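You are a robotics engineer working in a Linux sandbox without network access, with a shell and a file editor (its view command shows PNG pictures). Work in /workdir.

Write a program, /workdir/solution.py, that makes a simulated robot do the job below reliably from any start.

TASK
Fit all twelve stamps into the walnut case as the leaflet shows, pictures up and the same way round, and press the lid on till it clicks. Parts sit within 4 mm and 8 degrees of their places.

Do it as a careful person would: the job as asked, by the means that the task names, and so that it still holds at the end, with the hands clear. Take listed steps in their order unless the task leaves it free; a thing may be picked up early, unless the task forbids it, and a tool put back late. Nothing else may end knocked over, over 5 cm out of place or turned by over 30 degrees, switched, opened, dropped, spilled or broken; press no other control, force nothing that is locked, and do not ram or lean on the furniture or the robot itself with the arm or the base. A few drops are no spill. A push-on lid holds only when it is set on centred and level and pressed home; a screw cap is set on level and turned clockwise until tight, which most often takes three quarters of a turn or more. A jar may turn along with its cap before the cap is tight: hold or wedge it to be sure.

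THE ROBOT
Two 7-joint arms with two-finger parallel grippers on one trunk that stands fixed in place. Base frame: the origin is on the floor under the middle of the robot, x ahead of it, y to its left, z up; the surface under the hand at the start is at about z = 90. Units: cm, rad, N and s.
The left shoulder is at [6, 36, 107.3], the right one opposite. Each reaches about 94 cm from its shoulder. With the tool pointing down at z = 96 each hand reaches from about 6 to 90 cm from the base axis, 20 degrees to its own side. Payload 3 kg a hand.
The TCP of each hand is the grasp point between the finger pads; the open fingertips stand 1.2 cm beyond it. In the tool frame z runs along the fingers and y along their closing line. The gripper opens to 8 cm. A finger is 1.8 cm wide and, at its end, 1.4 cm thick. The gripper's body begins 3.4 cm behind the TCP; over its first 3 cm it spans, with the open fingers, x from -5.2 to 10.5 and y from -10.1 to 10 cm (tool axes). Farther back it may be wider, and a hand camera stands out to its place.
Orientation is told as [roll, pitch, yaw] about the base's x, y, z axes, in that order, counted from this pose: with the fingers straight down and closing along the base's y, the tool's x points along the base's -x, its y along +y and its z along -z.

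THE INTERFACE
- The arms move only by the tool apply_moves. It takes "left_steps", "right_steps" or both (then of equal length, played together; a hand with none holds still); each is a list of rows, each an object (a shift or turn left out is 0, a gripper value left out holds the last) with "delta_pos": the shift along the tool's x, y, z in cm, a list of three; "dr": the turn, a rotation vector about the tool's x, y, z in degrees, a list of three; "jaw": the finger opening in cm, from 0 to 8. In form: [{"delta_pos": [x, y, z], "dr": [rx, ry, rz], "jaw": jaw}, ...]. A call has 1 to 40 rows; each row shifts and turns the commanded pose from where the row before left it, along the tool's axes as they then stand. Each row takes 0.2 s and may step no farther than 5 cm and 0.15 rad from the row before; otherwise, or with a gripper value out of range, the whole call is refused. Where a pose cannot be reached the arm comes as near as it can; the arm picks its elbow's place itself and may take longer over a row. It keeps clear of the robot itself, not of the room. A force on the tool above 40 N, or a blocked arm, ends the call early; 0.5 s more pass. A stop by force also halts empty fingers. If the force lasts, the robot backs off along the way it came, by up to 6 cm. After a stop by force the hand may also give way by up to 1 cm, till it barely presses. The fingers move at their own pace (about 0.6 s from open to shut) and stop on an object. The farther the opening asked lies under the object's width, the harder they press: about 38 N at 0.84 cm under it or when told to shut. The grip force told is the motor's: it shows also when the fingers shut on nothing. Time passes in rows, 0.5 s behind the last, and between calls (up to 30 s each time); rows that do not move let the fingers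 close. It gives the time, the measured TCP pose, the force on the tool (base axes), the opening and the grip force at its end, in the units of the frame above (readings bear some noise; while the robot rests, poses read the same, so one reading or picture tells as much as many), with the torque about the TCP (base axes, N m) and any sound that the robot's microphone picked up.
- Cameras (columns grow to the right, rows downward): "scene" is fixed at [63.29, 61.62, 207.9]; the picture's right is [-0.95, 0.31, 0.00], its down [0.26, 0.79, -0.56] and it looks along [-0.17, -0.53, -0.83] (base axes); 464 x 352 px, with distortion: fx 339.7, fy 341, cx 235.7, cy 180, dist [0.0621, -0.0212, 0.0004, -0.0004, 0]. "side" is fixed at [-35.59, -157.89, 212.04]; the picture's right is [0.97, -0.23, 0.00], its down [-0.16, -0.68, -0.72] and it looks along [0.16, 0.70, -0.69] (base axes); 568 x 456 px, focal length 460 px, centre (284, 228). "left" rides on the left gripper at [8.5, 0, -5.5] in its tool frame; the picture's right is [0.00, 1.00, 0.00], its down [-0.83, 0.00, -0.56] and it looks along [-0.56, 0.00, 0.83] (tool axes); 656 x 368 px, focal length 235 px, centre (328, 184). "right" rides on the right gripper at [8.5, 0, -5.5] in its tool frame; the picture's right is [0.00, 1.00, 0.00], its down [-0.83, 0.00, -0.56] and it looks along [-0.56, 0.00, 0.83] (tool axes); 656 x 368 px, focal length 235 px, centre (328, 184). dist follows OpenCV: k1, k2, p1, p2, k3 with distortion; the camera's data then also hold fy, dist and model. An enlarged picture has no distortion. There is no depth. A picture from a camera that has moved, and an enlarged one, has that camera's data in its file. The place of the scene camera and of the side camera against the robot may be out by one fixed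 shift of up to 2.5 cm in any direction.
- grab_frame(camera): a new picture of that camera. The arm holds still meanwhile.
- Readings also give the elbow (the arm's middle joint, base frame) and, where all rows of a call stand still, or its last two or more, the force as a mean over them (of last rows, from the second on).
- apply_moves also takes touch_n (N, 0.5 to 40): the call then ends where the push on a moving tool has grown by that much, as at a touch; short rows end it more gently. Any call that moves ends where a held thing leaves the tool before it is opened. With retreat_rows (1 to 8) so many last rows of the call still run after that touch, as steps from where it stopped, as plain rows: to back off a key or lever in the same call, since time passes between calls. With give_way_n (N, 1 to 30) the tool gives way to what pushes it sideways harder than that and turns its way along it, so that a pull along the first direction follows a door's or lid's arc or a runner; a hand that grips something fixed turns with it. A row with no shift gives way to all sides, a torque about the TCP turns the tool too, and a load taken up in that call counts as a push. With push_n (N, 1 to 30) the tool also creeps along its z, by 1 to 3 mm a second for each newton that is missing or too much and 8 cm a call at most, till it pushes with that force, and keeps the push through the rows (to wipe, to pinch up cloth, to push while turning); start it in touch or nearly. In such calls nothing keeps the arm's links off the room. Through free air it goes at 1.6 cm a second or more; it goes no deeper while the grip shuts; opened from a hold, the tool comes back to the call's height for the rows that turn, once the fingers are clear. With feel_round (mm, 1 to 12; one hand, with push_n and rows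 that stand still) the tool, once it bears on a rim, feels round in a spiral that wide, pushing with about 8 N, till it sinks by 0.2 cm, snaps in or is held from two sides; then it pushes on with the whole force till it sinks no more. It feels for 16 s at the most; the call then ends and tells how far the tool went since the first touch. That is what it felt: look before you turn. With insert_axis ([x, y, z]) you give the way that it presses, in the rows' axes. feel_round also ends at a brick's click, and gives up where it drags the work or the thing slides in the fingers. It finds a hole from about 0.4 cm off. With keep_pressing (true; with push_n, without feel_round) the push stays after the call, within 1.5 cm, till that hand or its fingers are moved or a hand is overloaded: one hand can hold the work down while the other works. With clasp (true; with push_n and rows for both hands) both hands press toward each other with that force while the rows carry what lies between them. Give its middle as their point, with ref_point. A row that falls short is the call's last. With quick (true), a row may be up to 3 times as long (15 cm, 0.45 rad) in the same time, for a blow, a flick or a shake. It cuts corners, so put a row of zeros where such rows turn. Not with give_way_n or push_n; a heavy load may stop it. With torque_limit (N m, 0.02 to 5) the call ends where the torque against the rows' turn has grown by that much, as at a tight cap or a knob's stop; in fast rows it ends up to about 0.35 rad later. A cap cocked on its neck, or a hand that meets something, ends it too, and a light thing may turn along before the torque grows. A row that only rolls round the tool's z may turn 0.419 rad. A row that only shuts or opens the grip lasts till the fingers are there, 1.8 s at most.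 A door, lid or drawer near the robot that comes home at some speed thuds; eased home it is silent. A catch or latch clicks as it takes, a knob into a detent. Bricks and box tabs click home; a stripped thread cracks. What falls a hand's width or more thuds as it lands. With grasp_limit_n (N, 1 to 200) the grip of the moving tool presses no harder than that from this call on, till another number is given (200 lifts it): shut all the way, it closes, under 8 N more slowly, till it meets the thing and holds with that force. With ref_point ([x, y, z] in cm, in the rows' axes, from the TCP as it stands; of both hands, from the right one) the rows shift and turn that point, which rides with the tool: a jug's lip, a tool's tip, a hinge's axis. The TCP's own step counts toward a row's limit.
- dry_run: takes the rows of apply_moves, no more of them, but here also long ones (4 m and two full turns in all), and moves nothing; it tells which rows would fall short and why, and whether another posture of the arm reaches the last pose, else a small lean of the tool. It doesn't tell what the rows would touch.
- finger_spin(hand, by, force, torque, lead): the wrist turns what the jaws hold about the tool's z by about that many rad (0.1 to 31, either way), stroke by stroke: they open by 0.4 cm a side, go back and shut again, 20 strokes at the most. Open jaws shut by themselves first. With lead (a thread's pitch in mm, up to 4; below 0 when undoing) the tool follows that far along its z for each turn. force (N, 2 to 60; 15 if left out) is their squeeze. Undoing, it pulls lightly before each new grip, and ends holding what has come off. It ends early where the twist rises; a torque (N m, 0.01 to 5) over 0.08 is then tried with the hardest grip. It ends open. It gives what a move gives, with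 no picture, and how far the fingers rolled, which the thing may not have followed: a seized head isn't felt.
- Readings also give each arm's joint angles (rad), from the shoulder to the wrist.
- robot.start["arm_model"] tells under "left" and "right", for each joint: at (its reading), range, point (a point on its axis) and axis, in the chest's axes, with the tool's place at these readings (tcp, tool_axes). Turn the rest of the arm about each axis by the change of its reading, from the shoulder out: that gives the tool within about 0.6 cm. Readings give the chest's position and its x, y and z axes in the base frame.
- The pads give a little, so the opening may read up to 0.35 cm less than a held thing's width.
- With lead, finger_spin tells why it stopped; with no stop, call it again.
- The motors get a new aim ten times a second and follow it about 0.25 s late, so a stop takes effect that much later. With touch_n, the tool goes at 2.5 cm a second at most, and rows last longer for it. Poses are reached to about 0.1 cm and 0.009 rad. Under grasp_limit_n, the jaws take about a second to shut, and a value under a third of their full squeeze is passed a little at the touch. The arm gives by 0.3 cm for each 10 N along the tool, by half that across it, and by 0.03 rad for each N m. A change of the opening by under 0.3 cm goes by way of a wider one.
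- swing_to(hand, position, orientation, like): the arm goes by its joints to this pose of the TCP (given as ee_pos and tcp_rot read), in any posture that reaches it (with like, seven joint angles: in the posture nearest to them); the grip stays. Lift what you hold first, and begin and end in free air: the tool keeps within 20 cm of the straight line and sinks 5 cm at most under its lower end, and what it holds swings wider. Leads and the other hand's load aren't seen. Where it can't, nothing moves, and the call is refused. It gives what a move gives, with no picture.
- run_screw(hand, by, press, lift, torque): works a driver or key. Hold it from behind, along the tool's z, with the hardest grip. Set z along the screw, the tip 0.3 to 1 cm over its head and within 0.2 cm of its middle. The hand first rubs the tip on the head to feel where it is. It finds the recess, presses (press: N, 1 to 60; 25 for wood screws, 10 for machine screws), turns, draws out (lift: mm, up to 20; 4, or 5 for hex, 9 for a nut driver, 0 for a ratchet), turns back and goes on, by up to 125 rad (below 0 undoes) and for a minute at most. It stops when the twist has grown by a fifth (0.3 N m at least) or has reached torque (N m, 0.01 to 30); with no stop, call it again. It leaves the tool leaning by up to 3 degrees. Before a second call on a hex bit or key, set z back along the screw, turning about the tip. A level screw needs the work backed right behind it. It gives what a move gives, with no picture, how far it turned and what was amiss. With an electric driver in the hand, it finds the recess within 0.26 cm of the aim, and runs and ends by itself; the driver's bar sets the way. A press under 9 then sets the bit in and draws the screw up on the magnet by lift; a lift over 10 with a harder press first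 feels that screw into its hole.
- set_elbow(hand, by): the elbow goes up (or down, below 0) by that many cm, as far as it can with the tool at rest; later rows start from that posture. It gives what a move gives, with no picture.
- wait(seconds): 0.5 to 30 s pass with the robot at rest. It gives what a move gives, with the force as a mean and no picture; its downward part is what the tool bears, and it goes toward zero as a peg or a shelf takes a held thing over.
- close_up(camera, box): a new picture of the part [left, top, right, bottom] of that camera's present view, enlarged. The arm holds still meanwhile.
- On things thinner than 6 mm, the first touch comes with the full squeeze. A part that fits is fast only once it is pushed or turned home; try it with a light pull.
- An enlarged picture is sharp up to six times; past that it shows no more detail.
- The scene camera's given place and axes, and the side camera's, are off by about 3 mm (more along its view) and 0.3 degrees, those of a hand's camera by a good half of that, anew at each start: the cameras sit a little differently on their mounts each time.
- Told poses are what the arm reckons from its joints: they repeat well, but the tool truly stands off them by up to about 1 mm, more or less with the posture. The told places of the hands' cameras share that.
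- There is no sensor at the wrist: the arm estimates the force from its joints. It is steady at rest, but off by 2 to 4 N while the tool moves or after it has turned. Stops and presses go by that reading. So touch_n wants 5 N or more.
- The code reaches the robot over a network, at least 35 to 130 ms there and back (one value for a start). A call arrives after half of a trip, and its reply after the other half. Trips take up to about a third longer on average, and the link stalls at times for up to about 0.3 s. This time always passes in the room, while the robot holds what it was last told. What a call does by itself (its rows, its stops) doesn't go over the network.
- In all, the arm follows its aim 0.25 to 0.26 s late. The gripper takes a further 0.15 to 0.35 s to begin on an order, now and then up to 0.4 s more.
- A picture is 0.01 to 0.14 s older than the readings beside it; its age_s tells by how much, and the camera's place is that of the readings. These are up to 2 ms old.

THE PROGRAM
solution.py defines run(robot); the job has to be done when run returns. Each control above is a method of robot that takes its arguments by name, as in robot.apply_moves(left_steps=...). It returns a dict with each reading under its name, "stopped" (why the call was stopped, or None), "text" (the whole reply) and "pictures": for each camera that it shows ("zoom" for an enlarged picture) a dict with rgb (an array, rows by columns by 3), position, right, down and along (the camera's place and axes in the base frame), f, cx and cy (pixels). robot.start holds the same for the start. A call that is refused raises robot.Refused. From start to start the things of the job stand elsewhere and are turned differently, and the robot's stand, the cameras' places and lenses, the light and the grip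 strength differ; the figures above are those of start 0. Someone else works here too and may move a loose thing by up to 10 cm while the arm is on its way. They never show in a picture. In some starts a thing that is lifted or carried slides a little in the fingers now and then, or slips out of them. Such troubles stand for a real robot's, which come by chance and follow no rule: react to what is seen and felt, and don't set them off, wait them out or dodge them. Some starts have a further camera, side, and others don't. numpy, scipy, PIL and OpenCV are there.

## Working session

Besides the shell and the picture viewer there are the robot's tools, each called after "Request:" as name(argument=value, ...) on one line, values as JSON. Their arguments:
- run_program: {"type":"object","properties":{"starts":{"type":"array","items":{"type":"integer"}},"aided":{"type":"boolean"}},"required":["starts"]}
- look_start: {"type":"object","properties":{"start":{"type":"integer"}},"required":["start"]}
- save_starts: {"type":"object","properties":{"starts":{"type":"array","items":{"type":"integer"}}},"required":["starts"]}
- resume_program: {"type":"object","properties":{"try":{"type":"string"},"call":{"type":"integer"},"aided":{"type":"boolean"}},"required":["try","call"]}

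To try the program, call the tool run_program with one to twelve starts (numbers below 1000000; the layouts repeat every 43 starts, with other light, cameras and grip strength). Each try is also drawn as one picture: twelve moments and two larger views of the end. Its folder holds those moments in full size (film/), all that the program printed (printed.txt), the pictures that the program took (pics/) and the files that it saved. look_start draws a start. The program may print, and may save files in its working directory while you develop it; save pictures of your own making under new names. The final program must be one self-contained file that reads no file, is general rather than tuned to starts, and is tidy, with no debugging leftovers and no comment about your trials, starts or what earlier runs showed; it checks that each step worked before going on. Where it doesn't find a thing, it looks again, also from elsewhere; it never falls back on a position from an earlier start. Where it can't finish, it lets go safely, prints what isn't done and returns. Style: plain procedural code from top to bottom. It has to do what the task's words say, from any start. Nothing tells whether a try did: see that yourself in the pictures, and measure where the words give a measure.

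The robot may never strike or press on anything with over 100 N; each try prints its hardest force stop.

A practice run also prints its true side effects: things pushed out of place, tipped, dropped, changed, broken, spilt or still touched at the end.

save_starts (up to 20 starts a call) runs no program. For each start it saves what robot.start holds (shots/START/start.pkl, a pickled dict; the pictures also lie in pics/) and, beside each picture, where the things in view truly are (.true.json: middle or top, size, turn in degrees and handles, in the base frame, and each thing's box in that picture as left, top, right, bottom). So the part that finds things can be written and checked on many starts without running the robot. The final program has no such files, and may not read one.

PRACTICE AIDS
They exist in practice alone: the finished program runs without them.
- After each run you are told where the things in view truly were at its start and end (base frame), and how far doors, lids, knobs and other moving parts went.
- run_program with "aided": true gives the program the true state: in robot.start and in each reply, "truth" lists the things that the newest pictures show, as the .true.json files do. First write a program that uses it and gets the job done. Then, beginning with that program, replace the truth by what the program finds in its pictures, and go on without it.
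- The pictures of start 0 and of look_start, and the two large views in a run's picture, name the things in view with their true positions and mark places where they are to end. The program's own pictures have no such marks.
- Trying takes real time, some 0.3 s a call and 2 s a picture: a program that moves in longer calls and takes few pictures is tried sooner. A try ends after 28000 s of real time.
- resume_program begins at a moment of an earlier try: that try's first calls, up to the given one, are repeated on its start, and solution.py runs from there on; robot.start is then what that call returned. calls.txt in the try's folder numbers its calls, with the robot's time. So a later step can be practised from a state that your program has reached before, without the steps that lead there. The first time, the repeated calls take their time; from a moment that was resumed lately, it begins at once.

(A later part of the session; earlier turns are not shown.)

Request:
run_program(starts=[4,5,8,10,12,14,15,16], aided=true)

```text
start 4: the program ran to its end; ended at 344 s after 205 calls; force stops 0; side effects: none; picture: runs/017_start4/film.png
truly, at the start (base frame, cm): walnut stamp case middle [77.0, -5.8, 91.0], turned -81.0 degrees; house stamp middle [66.0, -29.7, 91.3], turned 122.0 degrees; bird stamp middle [64.1, -13.9, 91.3], turned -90.0 degrees; leaf stamp middle [92.4, 23.6, 91.3], turned -129.0 degrees; toadstool stamp middle [60.4, 9.0, 91.3], turned 45.0 degrees; cat stamp middle [70.6, 9.8, 91.3], turned -130.0 degrees; tree stamp middle [75.0, -28.1, 91.3], turned -139.0 degrees; heart stamp middle [61.4, -5.1, 91.3], turned 1.0 degrees; star stamp middle [84.0, -32.9, 91.3], turned 22.0 degrees; flower stamp middle [62.2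, -20.4, 91.3], turned 121.0 degrees; cup stamp middle [61.4, 16.5, 91.3], turned 137.0 degrees; apple stamp middle [64.4, -0.1, 91.3], turned 103.0 degrees; cloud stamp middle [68.8, 23.2, 91.3], turned -44.0 degrees; stamp case lid middle [67.2, -47.8, 92.2], turned 114.0 degrees
truly, at the end (base frame, cm): walnut stamp case middle [77.0, -5.9, 91.0], turned -81.0 degrees; house stamp middle [66.0, -29.7, 91.3], turned 122.0 degrees; bird stamp middle [63.2, 6.6, 92.0], turned 152.0 degrees; leaf stamp middle [92.4, 23.6, 91.3], turned -129.0 degrees; toadstool stamp middle [65.9, 3.9, 91.0], turned -3.0 degrees; cat stamp middle [70.6, 9.8, 91.3], turned -129.0 degrees; tree stamp middle [75.0, -28.1, 91.3], turned -139.0 degrees; heart stamp middle [70.4, 3.9, 91.7], turned 105.0 degrees; star stamp middle [86.7, -6.6, 91.3], turned 105.0 degrees; flower stamp middle [74.0, -2.6, 91.9], turned 102.0 degrees; cup stamp middle [76.2, -10.8, 91.9], turned -72.0 degrees; apple stamp middle [75.4, -20.1, 91.3], turned -104.0 degrees; cloud stamp middle [68.8, 23.2, 91.3], turned -44.0 degrees; stamp case lid middle [67.2, -47.8, 92.2], turned 114.0 degrees; pen barrel middle [75.0, -67.0, 95.5], turned -90.0 degrees; ink refill middle [75.0, -79.0, 96.7], turned -90.0 degrees
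truly, parts that move: left stock cupboard door turns from 0 (shut) to 108 (open) degrees: 0 at the start, 0 to 0 on the way, 0 at the end
real 279 cpu 13 packed 0 205 Not done: the lid is off; not packed: house, leaf, cat, bird, tree, toadstool, apple, heart, flower, star, cup, cloud

start 5: the program ran to its end; ended at 472 s after 254 calls; force stops 0; side effects: none; picture: runs/017_start5/film.png
truly, at the start (base frame, cm): walnut stamp case middle [75.6, 1.4, 91.0], turned -88.0 degrees; house stamp middle [64.8, 6.4, 91.3], turned -82.0 degrees; bird stamp middle [83.6, -31.3, 91.3], turned -176.0 degrees; leaf stamp middle [62.6, 31.1, 91.3], turned 150.0 degrees; toadstool stamp middle [57.6, 18.3, 91.3], turned -126.0 degrees; cat stamp middle [65.2, 24.2, 91.3], turned 71.0 degrees; tree stamp middle [86.3, -1.7, 91.3], turned -180.0 degrees; heart stamp middle [63.9, -14.2, 91.3], turned 5.0 degrees; star stamp middle [66.8, -18.7, 91.3], turned -160.0 degrees; flower stamp middle [75.1, -11.5, 91.3], turned 176.0 degrees; cup stamp middle [62.0, -4.5, 91.3], turned -106.0 degrees; apple stamp middle [76.5, 18.3, 91.3], turned 91.0 degrees; cloud stamp middle [65.0, 16.1, 91.3], turned -134.0 degrees; stamp case lid middle [72.7, -45.4, 92.2], turned 108.0 degrees
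truly, at the end (base frame, cm): walnut stamp case middle [75.6, 1.4, 91.0], turned -88.0 degrees; house stamp middle [64.8, 6.4, 91.3], turned -82.0 degrees; bird stamp middle [83.6, -31.3, 91.3], turned -176.0 degrees; leaf stamp middle [66.9, -4.2, 91.0], turned 64.0 degrees; toadstool stamp middle [82.8, -15.8, 91.3], turned -98.0 degrees; cat stamp middle [65.2, 24.2, 91.3], turned 71.0 degrees; tree stamp middle [71.6, -27.9, 91.3], turned -153.0 degrees; heart stamp middle [78.6, 29.8, 91.0], turned 95.0 degrees; star stamp middle [60.8, -21.0, 91.0], turned 52.0 degrees; flower stamp middle [75.1, -11.5, 91.3], turned 176.0 degrees; cup stamp middle [78.0, 2.5, 91.9], turned -83.0 degrees; apple stamp middle [59.4, -17.7, 92.0], turned -41.0 degrees; cloud stamp middle [73.9, -23.7, 91.0], turned -13.0 degrees; stamp case lid middle [72.7, -45.4, 92.2], turned 108.0 degrees; trim ring middle [75.0, -68.0, 94.0], turned -90.0 degrees; pen barrel middle [75.0, -62.0, 95.5], turned -90.0 degrees
real 368 cpu 14 packed 0 254 Not done: the lid is off; not packed: house, leaf, cat, bird, tree, toadstool, apple, heart, flower, star, cup, cloud

start 8: the program ran to its end; ended at 484 s after 281 calls; force stops 0; side effects: none; picture: runs/017_start8/film.png
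truly, at the start (base frame, cm): walnut stamp case middle [75.9, -2.4, 91.0], turned -91.0 degrees; house stamp middle [60.2, -25.4, 91.3], turned 128.0 degrees; bird stamp middle [65.3, -8.7, 91.3], turned -58.0 degrees; leaf stamp middle [61.7, 22.9, 91.3], turned -77.0 degrees; toadstool stamp middle [77.4, -15.3, 91.3], turned 73.0 degrees; cat stamp middle [66.0, 14.4, 91.3], turned -88.0 degrees; tree stamp middle [65.5, -34.1, 91.3], turned 66.0 degrees; heart stamp middle [62.8, -16.9, 91.3], turned -68.0 degrees; star stamp middle [72.2, -20.7, 91.3], turned 163.0 degrees; flower stamp middle [79.7, -24.0, 91.3], turned 77.0 degrees; cup stamp middle [73.7, 16.0, 91.3], turned -73.0 degrees; apple stamp middle [61.6, 6.5, 91.3], turned -100.0 degrees; cloud stamp middle [83.4, 12.0, 91.3], turned 3.0 degrees; stamp case lid middle [71.4, -50.4, 92.2], turned 49.0 degrees
truly, at the end (base frame, cm): walnut stamp case middle [76.0, -2.3, 91.0], turned -92.0 degrees; house stamp middle [79.3, 2.7, 91.9], turned -92.0 degrees; bird stamp middle [79.1, -2.3, 91.9], turned -92.0 degrees; leaf stamp middle [79.9, -7.5, 91.9], turned -92.0 degrees; toadstool stamp middle [77.0, -5.4, 91.9], turned -91.0 degrees; cat stamp middle [77.0, -8.4, 91.9], turned -93.0 degrees; tree stamp middle [74.4, 4.8, 91.9], turned -92.0 degrees; heart stamp middle [73.8, -0.2, 91.6], turned -123.0 degrees; star stamp middle [71.7, 1.3, 92.7], turned -116.0 degrees; flower stamp middle [67.1, 7.7, 95.2], turned 122.0 degrees; cup stamp middle [66.4, 5.7, 92.0], turned -91.0 degrees; apple stamp middle [75.0, -3.0, 91.9], turned -134.0 degrees; cloud stamp middle [91.0, 22.8, 91.0], turned 30.0 degrees; stamp case lid middle [71.4, -50.4, 92.2], turned 49.0 degrees; pen barrel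 middle [75.0, -67.0, 95.5], turned -90.0 degrees; ink refill middle [75.0, -79.0, 96.7], turned -90.0 degrees
truly, parts that move: right stock cupboard door turns from 0 (shut) to 108 (open) degrees: 0 at the start, 0 to 0 on the way, 0 at the end; left stock cupboard door turns from 0 (shut) to 108 (open) degrees: 0 at the start, 0 to 0 on the way, 0 at the end
real 424 cpu 18 packed 6 281 Not done: the lid is off; not packed: apple, heart, flower, star, cup, cloud

start 10: the program ran to its end; ended at 418 s after 226 calls; force stops 0; side effects: none; picture: runs/017_start10/film.png
truly, at the start (base frame, cm): walnut stamp case middle [75.6, 10.1, 91.0], turned -85.0 degrees; house stamp middle [63.5, 7.2, 91.3], turned 93.0 degrees; bird stamp middle [75.7, -3.3, 91.3], turned 83.0 degrees; leaf stamp middle [67.4, 38.8, 91.3], turned -74.0 degrees; toadstool stamp middle [59.1, 0.0, 91.3], turned -96.0 degrees; cat stamp middle [80.8, 38.5, 91.3], turned 21.0 degrees; tree stamp middle [62.7, -15.9, 91.3], turned 28.0 degrees; heart stamp middle [64.7, 16.0, 91.3], turned 174.0 degrees; star stamp middle [70.0, -10.4, 91.3], turned -50.0 degrees; flower stamp middle [60.8, -7.8, 91.3], turned -127.0 degrees; cup stamp middle [72.6, 25.9, 91.3], turned 73.0 degrees; apple stamp middle [60.6, 36.0, 91.3], turned -154.0 degrees; cloud stamp middle [61.7, 22.7, 91.3], turned 33.0 degrees; stamp case lid middle [74.4, -32.3, 92.2], turned -97.0 degrees; pen barrel middle [75.0, -52.0, 95.5], turned -90.0 degrees
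truly, at the end (base frame, cm): walnut stamp case middle [75.6, 10.1, 91.0], turned -85.0 degrees; house stamp middle [63.5, 7.2, 91.3], turned 93.0 degrees; bird stamp middle [69.0, -16.3, 91.3], turned 103.0 degrees; leaf stamp middle [78.8, 4.5, 92.9], turned 70.0 degrees; toadstool stamp middle [59.1, 0.0, 91.3], turned -96.0 degrees; cat stamp middle [80.8, 38.5, 91.3], turned 21.0 degrees; tree stamp middle [72.0, -0.8, 91.3], turned 109.0 degrees; heart stamp middle [62.1, 8.5, 93.9], turned -148.0 degrees; star stamp middle [69.9, -10.4, 91.3], turned -51.0 degrees; flower stamp middle [60.8, -7.8, 91.3], turned -127.0 degrees; cup stamp middle [78.2, 14.8, 92.7], turned 58.0 degrees; apple stamp middle [74.9, 4.6, 91.9], turned -176.0 degrees; cloud stamp middle [69.2, -9.2, 93.9], turned -124.0 degrees; stamp case lid middle [74.4, -32.3, 92.2], turned -97.0 degrees; ink refill middle [75.0, -64.0, 96.7], turned -90.0 degrees; trim ring middle [75.0, -58.0, 94.0], turned -90.0 degrees
real 330 cpu 15 packed 0 226 Not done: the lid is off; not packed: house, leaf, cat, bird, tree, toadstool, apple, heart, flower, star, cup, cloud

start 12: the program ran to its end; ended at 526 s after 295 calls; force stops 0; side effects: none; picture: runs/017_start12/film.png
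truly, at the start (base frame, cm): walnut stamp case middle [75.5, 5.0, 91.0], turned 80.0 degrees; house stamp middle [61.8, -19.2, 91.3], turned 48.0 degrees; bird stamp middle [71.3, -22.1, 91.3], turned 91.0 degrees; leaf stamp middle [62.5, 6.5, 91.3], turned 33.0 degrees; toadstool stamp middle [62.0, -1.2, 91.3], turned -2.0 degrees; cat stamp middle [72.4, 23.5, 91.3], turned 43.0 degrees; tree stamp middle [75.5, -15.4, 91.3], turned 34.0 degrees; heart stamp middle [57.5, -6.4, 91.3], turned 22.0 degrees; star stamp middle [90.7, -20.4, 91.3], turned 177.0 degrees; flower stamp middle [82.9, -9.9, 91.3], turned 7.0 degrees; cup stamp middle [76.6, 36.2, 91.3], turned -85.0 degrees; apple stamp middle [67.1, 32.8, 91.3], turned 169.0 degrees; cloud stamp middle [60.7, 13.6, 91.3], turned 114.0 degrees; stamp case lid middle [72.6, -38.2, 92.2], turned -55.0 degrees; leaflet middle [100.9, 8.7, 103.3], turned -96.0 degrees
truly, at the end (base frame, cm): walnut stamp case middle [75.6, 4.9, 91.0], turned 80.0 degrees; house stamp middle [79.5, 9.4, 91.9], turned -101.0 degrees; bird stamp middle [78.5, 4.5, 91.9], turned -101.0 degrees; leaf stamp middle [78.7, -0.8, 91.9], turned -100.0 degrees; toadstool stamp middle [76.1, 1.7, 91.9], turned -102.0 degrees; cat stamp middle [75.4, -1.2, 91.9], turned -101.0 degrees; tree stamp middle [74.9, 12.2, 91.9], turned -100.0 degrees; heart stamp middle [64.7, 5.1, 92.0], turned 8.0 degrees; star stamp middle [73.3, 5.8, 91.6], turned 58.0 degrees; flower stamp middle [71.5, 1.1, 92.6], turned -14.0 degrees; cup stamp middle [75.0, 23.7, 91.3], turned -97.0 degrees; apple stamp middle [81.7, 30.5, 91.0], turned -93.0 degrees; cloud stamp middle [74.0, -2.4, 94.2], turned -119.0 degrees; stamp case lid middle [72.6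, -38.2, 92.2], turned -55.0 degrees; ink refill middle [75.0, -69.0, 96.7], turned -90.0 degrees; trim ring middle [75.0, -63.0, 94.0], turned -90.0 degrees
real 456 cpu 19 packed 6 295 Not done: the lid is off; not packed: apple, heart, flower, star, cup, cloud

start 14: the program ran to its end; ended at 400 s after 222 calls; force stops 0; side effects: none; picture: runs/017_start14/film.png
truly, at the start (base frame, cm): walnut stamp case middle [76.7, 11.3, 91.0], turned -93.0 degrees; house stamp middle [70.6, -16.2, 91.3], turned -60.0 degrees; bird stamp middle [92.2, -16.1, 91.3], turned 91.0 degrees; leaf stamp middle [69.6, 41.0, 91.3], turned 79.0 degrees; toadstool stamp middle [62.3, 0.5, 91.3], turned 153.0 degrees; cat stamp middle [65.9, 24.5, 91.3], turned -68.0 degrees; tree stamp middle [63.9, 6.0, 91.3], turned -101.0 degrees; heart stamp middle [68.3, -27.0, 91.3], turned 73.0 degrees; star stamp middle [66.6, 12.1, 91.3], turned 130.0 degrees; flower stamp middle [76.6, -3.3, 91.3], turned -38.0 degrees; cup stamp middle [74.2, 31.0, 91.3], turned 66.0 degrees; apple stamp middle [59.6, 15.8, 91.3], turned 121.0 degrees; cloud stamp middle [82.4, 24.8, 91.3], turned -10.0 degrees; stamp case lid middle [84.2, -30.2, 92.2], turned 110.0 degrees
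truly, at the end (base frame, cm): walnut stamp case middle [76.7, 11.3, 91.0], turned -93.0 degrees; house stamp middle [70.6, -16.2, 91.3], turned -60.0 degrees; bird stamp middle [68.2, 1.9, 92.0], turned 24.0 degrees; leaf stamp middle [73.3, 14.1, 91.9], turned -104.0 degrees; toadstool stamp middle [66.6, -2.3, 91.0], turned -36.0 degrees; cat stamp middle [73.7, 8.8, 92.6], turned -165.0 degrees; tree stamp middle [63.9, 6.0, 91.3], turned -101.0 degrees; heart stamp middle [68.3, -27.0, 91.3], turned 73.0 degrees; star stamp middle [66.6, 12.1, 91.3], turned 130.0 degrees; flower stamp middle [76.6, -3.3, 91.3], turned -38.0 degrees; cup stamp middle [63.3, 5.5, 93.9], turned 62.0 degrees; apple stamp middle [79.8, 9.6, 91.6], turned -88.0 degrees; cloud stamp middle [69.8, -4.6, 91.0], turned 126.0 degrees; stamp case lid middle [84.2, -30.2, 92.2], turned 110.0 degrees; ink refill middle [75.0, -64.0, 96.7], turned -90.0 degrees; trim ring middle [75.0, -58.0, 94.0], turned -90.0 degrees
real 304 cpu 13 packed 0 222 Not done: the lid is off; not packed: house, leaf, cat, bird, tree, toadstool, apple, heart, flower, star, cup, cloud

start 15: the program ran to its end; ended at 589 s after 329 calls; force stops 0; side effects: none; picture: runs/017_start15/film.png
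truly, at the start (base frame, cm): walnut stamp case middle [77.4, 6.3, 91.0], turned -107.0 degrees; house stamp middle [92.4, -24.1, 91.3], turned 108.0 degrees; bird stamp middle [66.5, -14.1, 91.3], turned 5.0 degrees; leaf stamp middle [60.5, 9.5, 91.3], turned 80.0 degrees; toadstool stamp middle [59.6, 20.2, 91.3], turned -46.0 degrees; cat stamp middle [68.9, 20.3, 91.3], turned -103.0 degrees; tree stamp middle [62.9, -4.2, 91.3], turned -134.0 degrees; heart stamp middle [60.8, -19.8, 91.3], turned 114.0 degrees; star stamp middle [74.7, -41.7, 91.3], turned -93.0 degrees; flower stamp middle [77.1, -8.8, 91.3], turned -178.0 degrees; cup stamp middle [65.2, 32.9, 91.3], turned -51.0 degrees; apple stamp middle [58.3, 29.3, 91.3], turned -101.0 degrees; cloud stamp middle [65.8, 3.3, 91.3], turned 67.0 degrees; stamp case lid middle [69.5, -30.5, 92.2], turned 0.0 degrees
truly, at the end (base frame, cm): walnut stamp case middle [77.5, 6.3, 91.0], turned -107.0 degrees; house stamp middle [81.9, 10.3, 91.9], turned -107.0 degrees; bird stamp middle [80.4, 5.5, 91.9], turned -107.0 degrees; leaf stamp middle [79.9, 0.3, 91.9], turned -107.0 degrees; toadstool stamp middle [77.6, 3.0, 91.9], turned -108.0 degrees; cat stamp middle [76.8, 0.2, 91.9], turned -107.0 degrees; tree stamp middle [77.6, 13.7, 91.9], turned -107.0 degrees; heart stamp middle [72.3, 19.0, 91.0], turned 92.0 degrees; star stamp middle [75.2, -16.0, 91.0], turned 135.0 degrees; flower stamp middle [71.3, -18.4, 91.3], turned 20.0 degrees; cup stamp middle [64.4, 7.2, 91.3], turned 14.0 degrees; apple stamp middle [72.8, 0.6, 92.7], turned -59.0 degrees; cloud stamp middle [77.3, -12.3, 91.0], turned -180.0 degrees; stamp case lid middle [69.5, -30.5, 92.2], turned 0.0 degrees; ink refill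 middle [75.0, -69.0, 96.7], turned -90.0 degrees; trim ring middle [75.0, -63.0, 94.0], turned -90.0 degrees
real 502 cpu 25 packed 6 329 Not done: the lid is off; not packed: apple, heart, flower, star, cup, cloud

start 16: the program ran to its end; ended at 430 s after 249 calls; force stops 0; side effects: none; picture: runs/017_start16/film.png
truly, at the start (base frame, cm): walnut stamp case middle [75.4, 5.0, 91.0], turned -89.0 degrees; house stamp middle [58.6, -12.7, 91.3], turned 77.0 degrees; bird stamp middle [72.7, -14.3, 91.3], turned -139.0 degrees; leaf stamp middle [69.1, 21.7, 91.3], turned -101.0 degrees; toadstool stamp middle [62.3, 5.5, 91.3], turned -110.0 degrees; cat stamp middle [81.6, 21.5, 91.3], turned -177.0 degrees; tree stamp middle [83.0, -34.9, 91.3], turned -31.0 degrees; heart stamp middle [81.8, -10.3, 91.3], turned 125.0 degrees; star stamp middle [90.9, -19.7, 91.3], turned -114.0 degrees; flower stamp middle [68.8, -21.1, 91.3], turned 82.0 degrees; cup stamp middle [61.2, 27.3, 91.3], turned 125.0 degrees; apple stamp middle [64.3, 11.0, 91.3], turned -101.0 degrees; cloud stamp middle [60.2, -0.1, 91.3], turned -32.0 degrees; stamp case lid middle [67.4, -35.6, 92.2], turned -14.0 degrees; pen barrel middle [75.0, -62.0, 95.5], turned -90.0 degrees
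truly, at the end (base frame, cm): walnut stamp case middle [75.4, 5.1, 91.0], turned -89.0 degrees; house stamp middle [78.4, 10.2, 91.9], turned -89.0 degrees; bird stamp middle [78.4, 5.3, 91.9], turned -89.0 degrees; leaf stamp middle [79.6, 0.1, 91.9], turned -89.0 degrees; toadstool stamp middle [76.6, 2.0, 91.9], turned -89.0 degrees; cat stamp middle [76.6, -0.9, 91.9], turned -89.0 degrees; tree stamp middle [73.4, 12.1, 91.9], turned -89.0 degrees; heart stamp middle [70.7, -6.9, 91.0], turned 168.0 degrees; star stamp middle [78.1, 6.2, 94.5], turned -121.0 degrees; flower stamp middle [62.8, -0.4, 91.3], turned 117.0 degrees; cup stamp middle [67.4, 12.3, 91.3], turned 89.0 degrees; apple stamp middle [79.5, 0.6, 94.5], turned -1.0 degrees; cloud stamp middle [58.7, 7.8, 91.3], turned -31.0 degrees; stamp case lid middle [67.4, -35.6, 92.2], turned -14.0 degrees; ink refill middle [75.0, -74.0, 96.7], turned -90.0 degrees; trim ring middle [75.0, -68.0, 94.0], turned -90.0 degrees
truly, parts that move: left stock cupboard door turns from 0 (shut) to 108 (open) degrees: 0 at the start, 0 to 0 on the way, 0 at the end
real 355 cpu 16 packed 6 249 Not done: the lid is off; not packed: apple, heart, flower, star, cup, cloud
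```

```bash
cd /workdir && ls dev dev/src && wc -l dev/src/*
```

```text
dev:
A.pkl
base.py
build.sh
d
data.py
ds.py
e1.py
ed.py
final.py
gen.py
keep
mont.py
p
prim.pkl
prim.py
q.py
rec.py
sab.py
sol.py
soldev.py
src
t1.py
t10.py
t11.py
t12.py
t2.py
t3.py
t4.py
t5.py
t6.py
t7.py
t8.py
t9.py
tex.py
tex2.py
top.py
v.py

dev/src:
00_head.py
10_geom.py
20_models.py
30_vision.py
40_motion.py
50_find.py
60_carry.py
70_pack.py
80_lid.py
90_run.py
  116 dev/src/00_head.py
  107 dev/src/10_geom.py
  151 dev/src/20_models.py
  190 dev/src/30_vision.py
  176 dev/src/40_motion.py
  148 dev/src/50_find.py
  189 dev/src/60_carry.py
  160 dev/src/70_pack.py
   63 dev/src/80_lid.py
   29 dev/src/90_run.py
 1329 total
```

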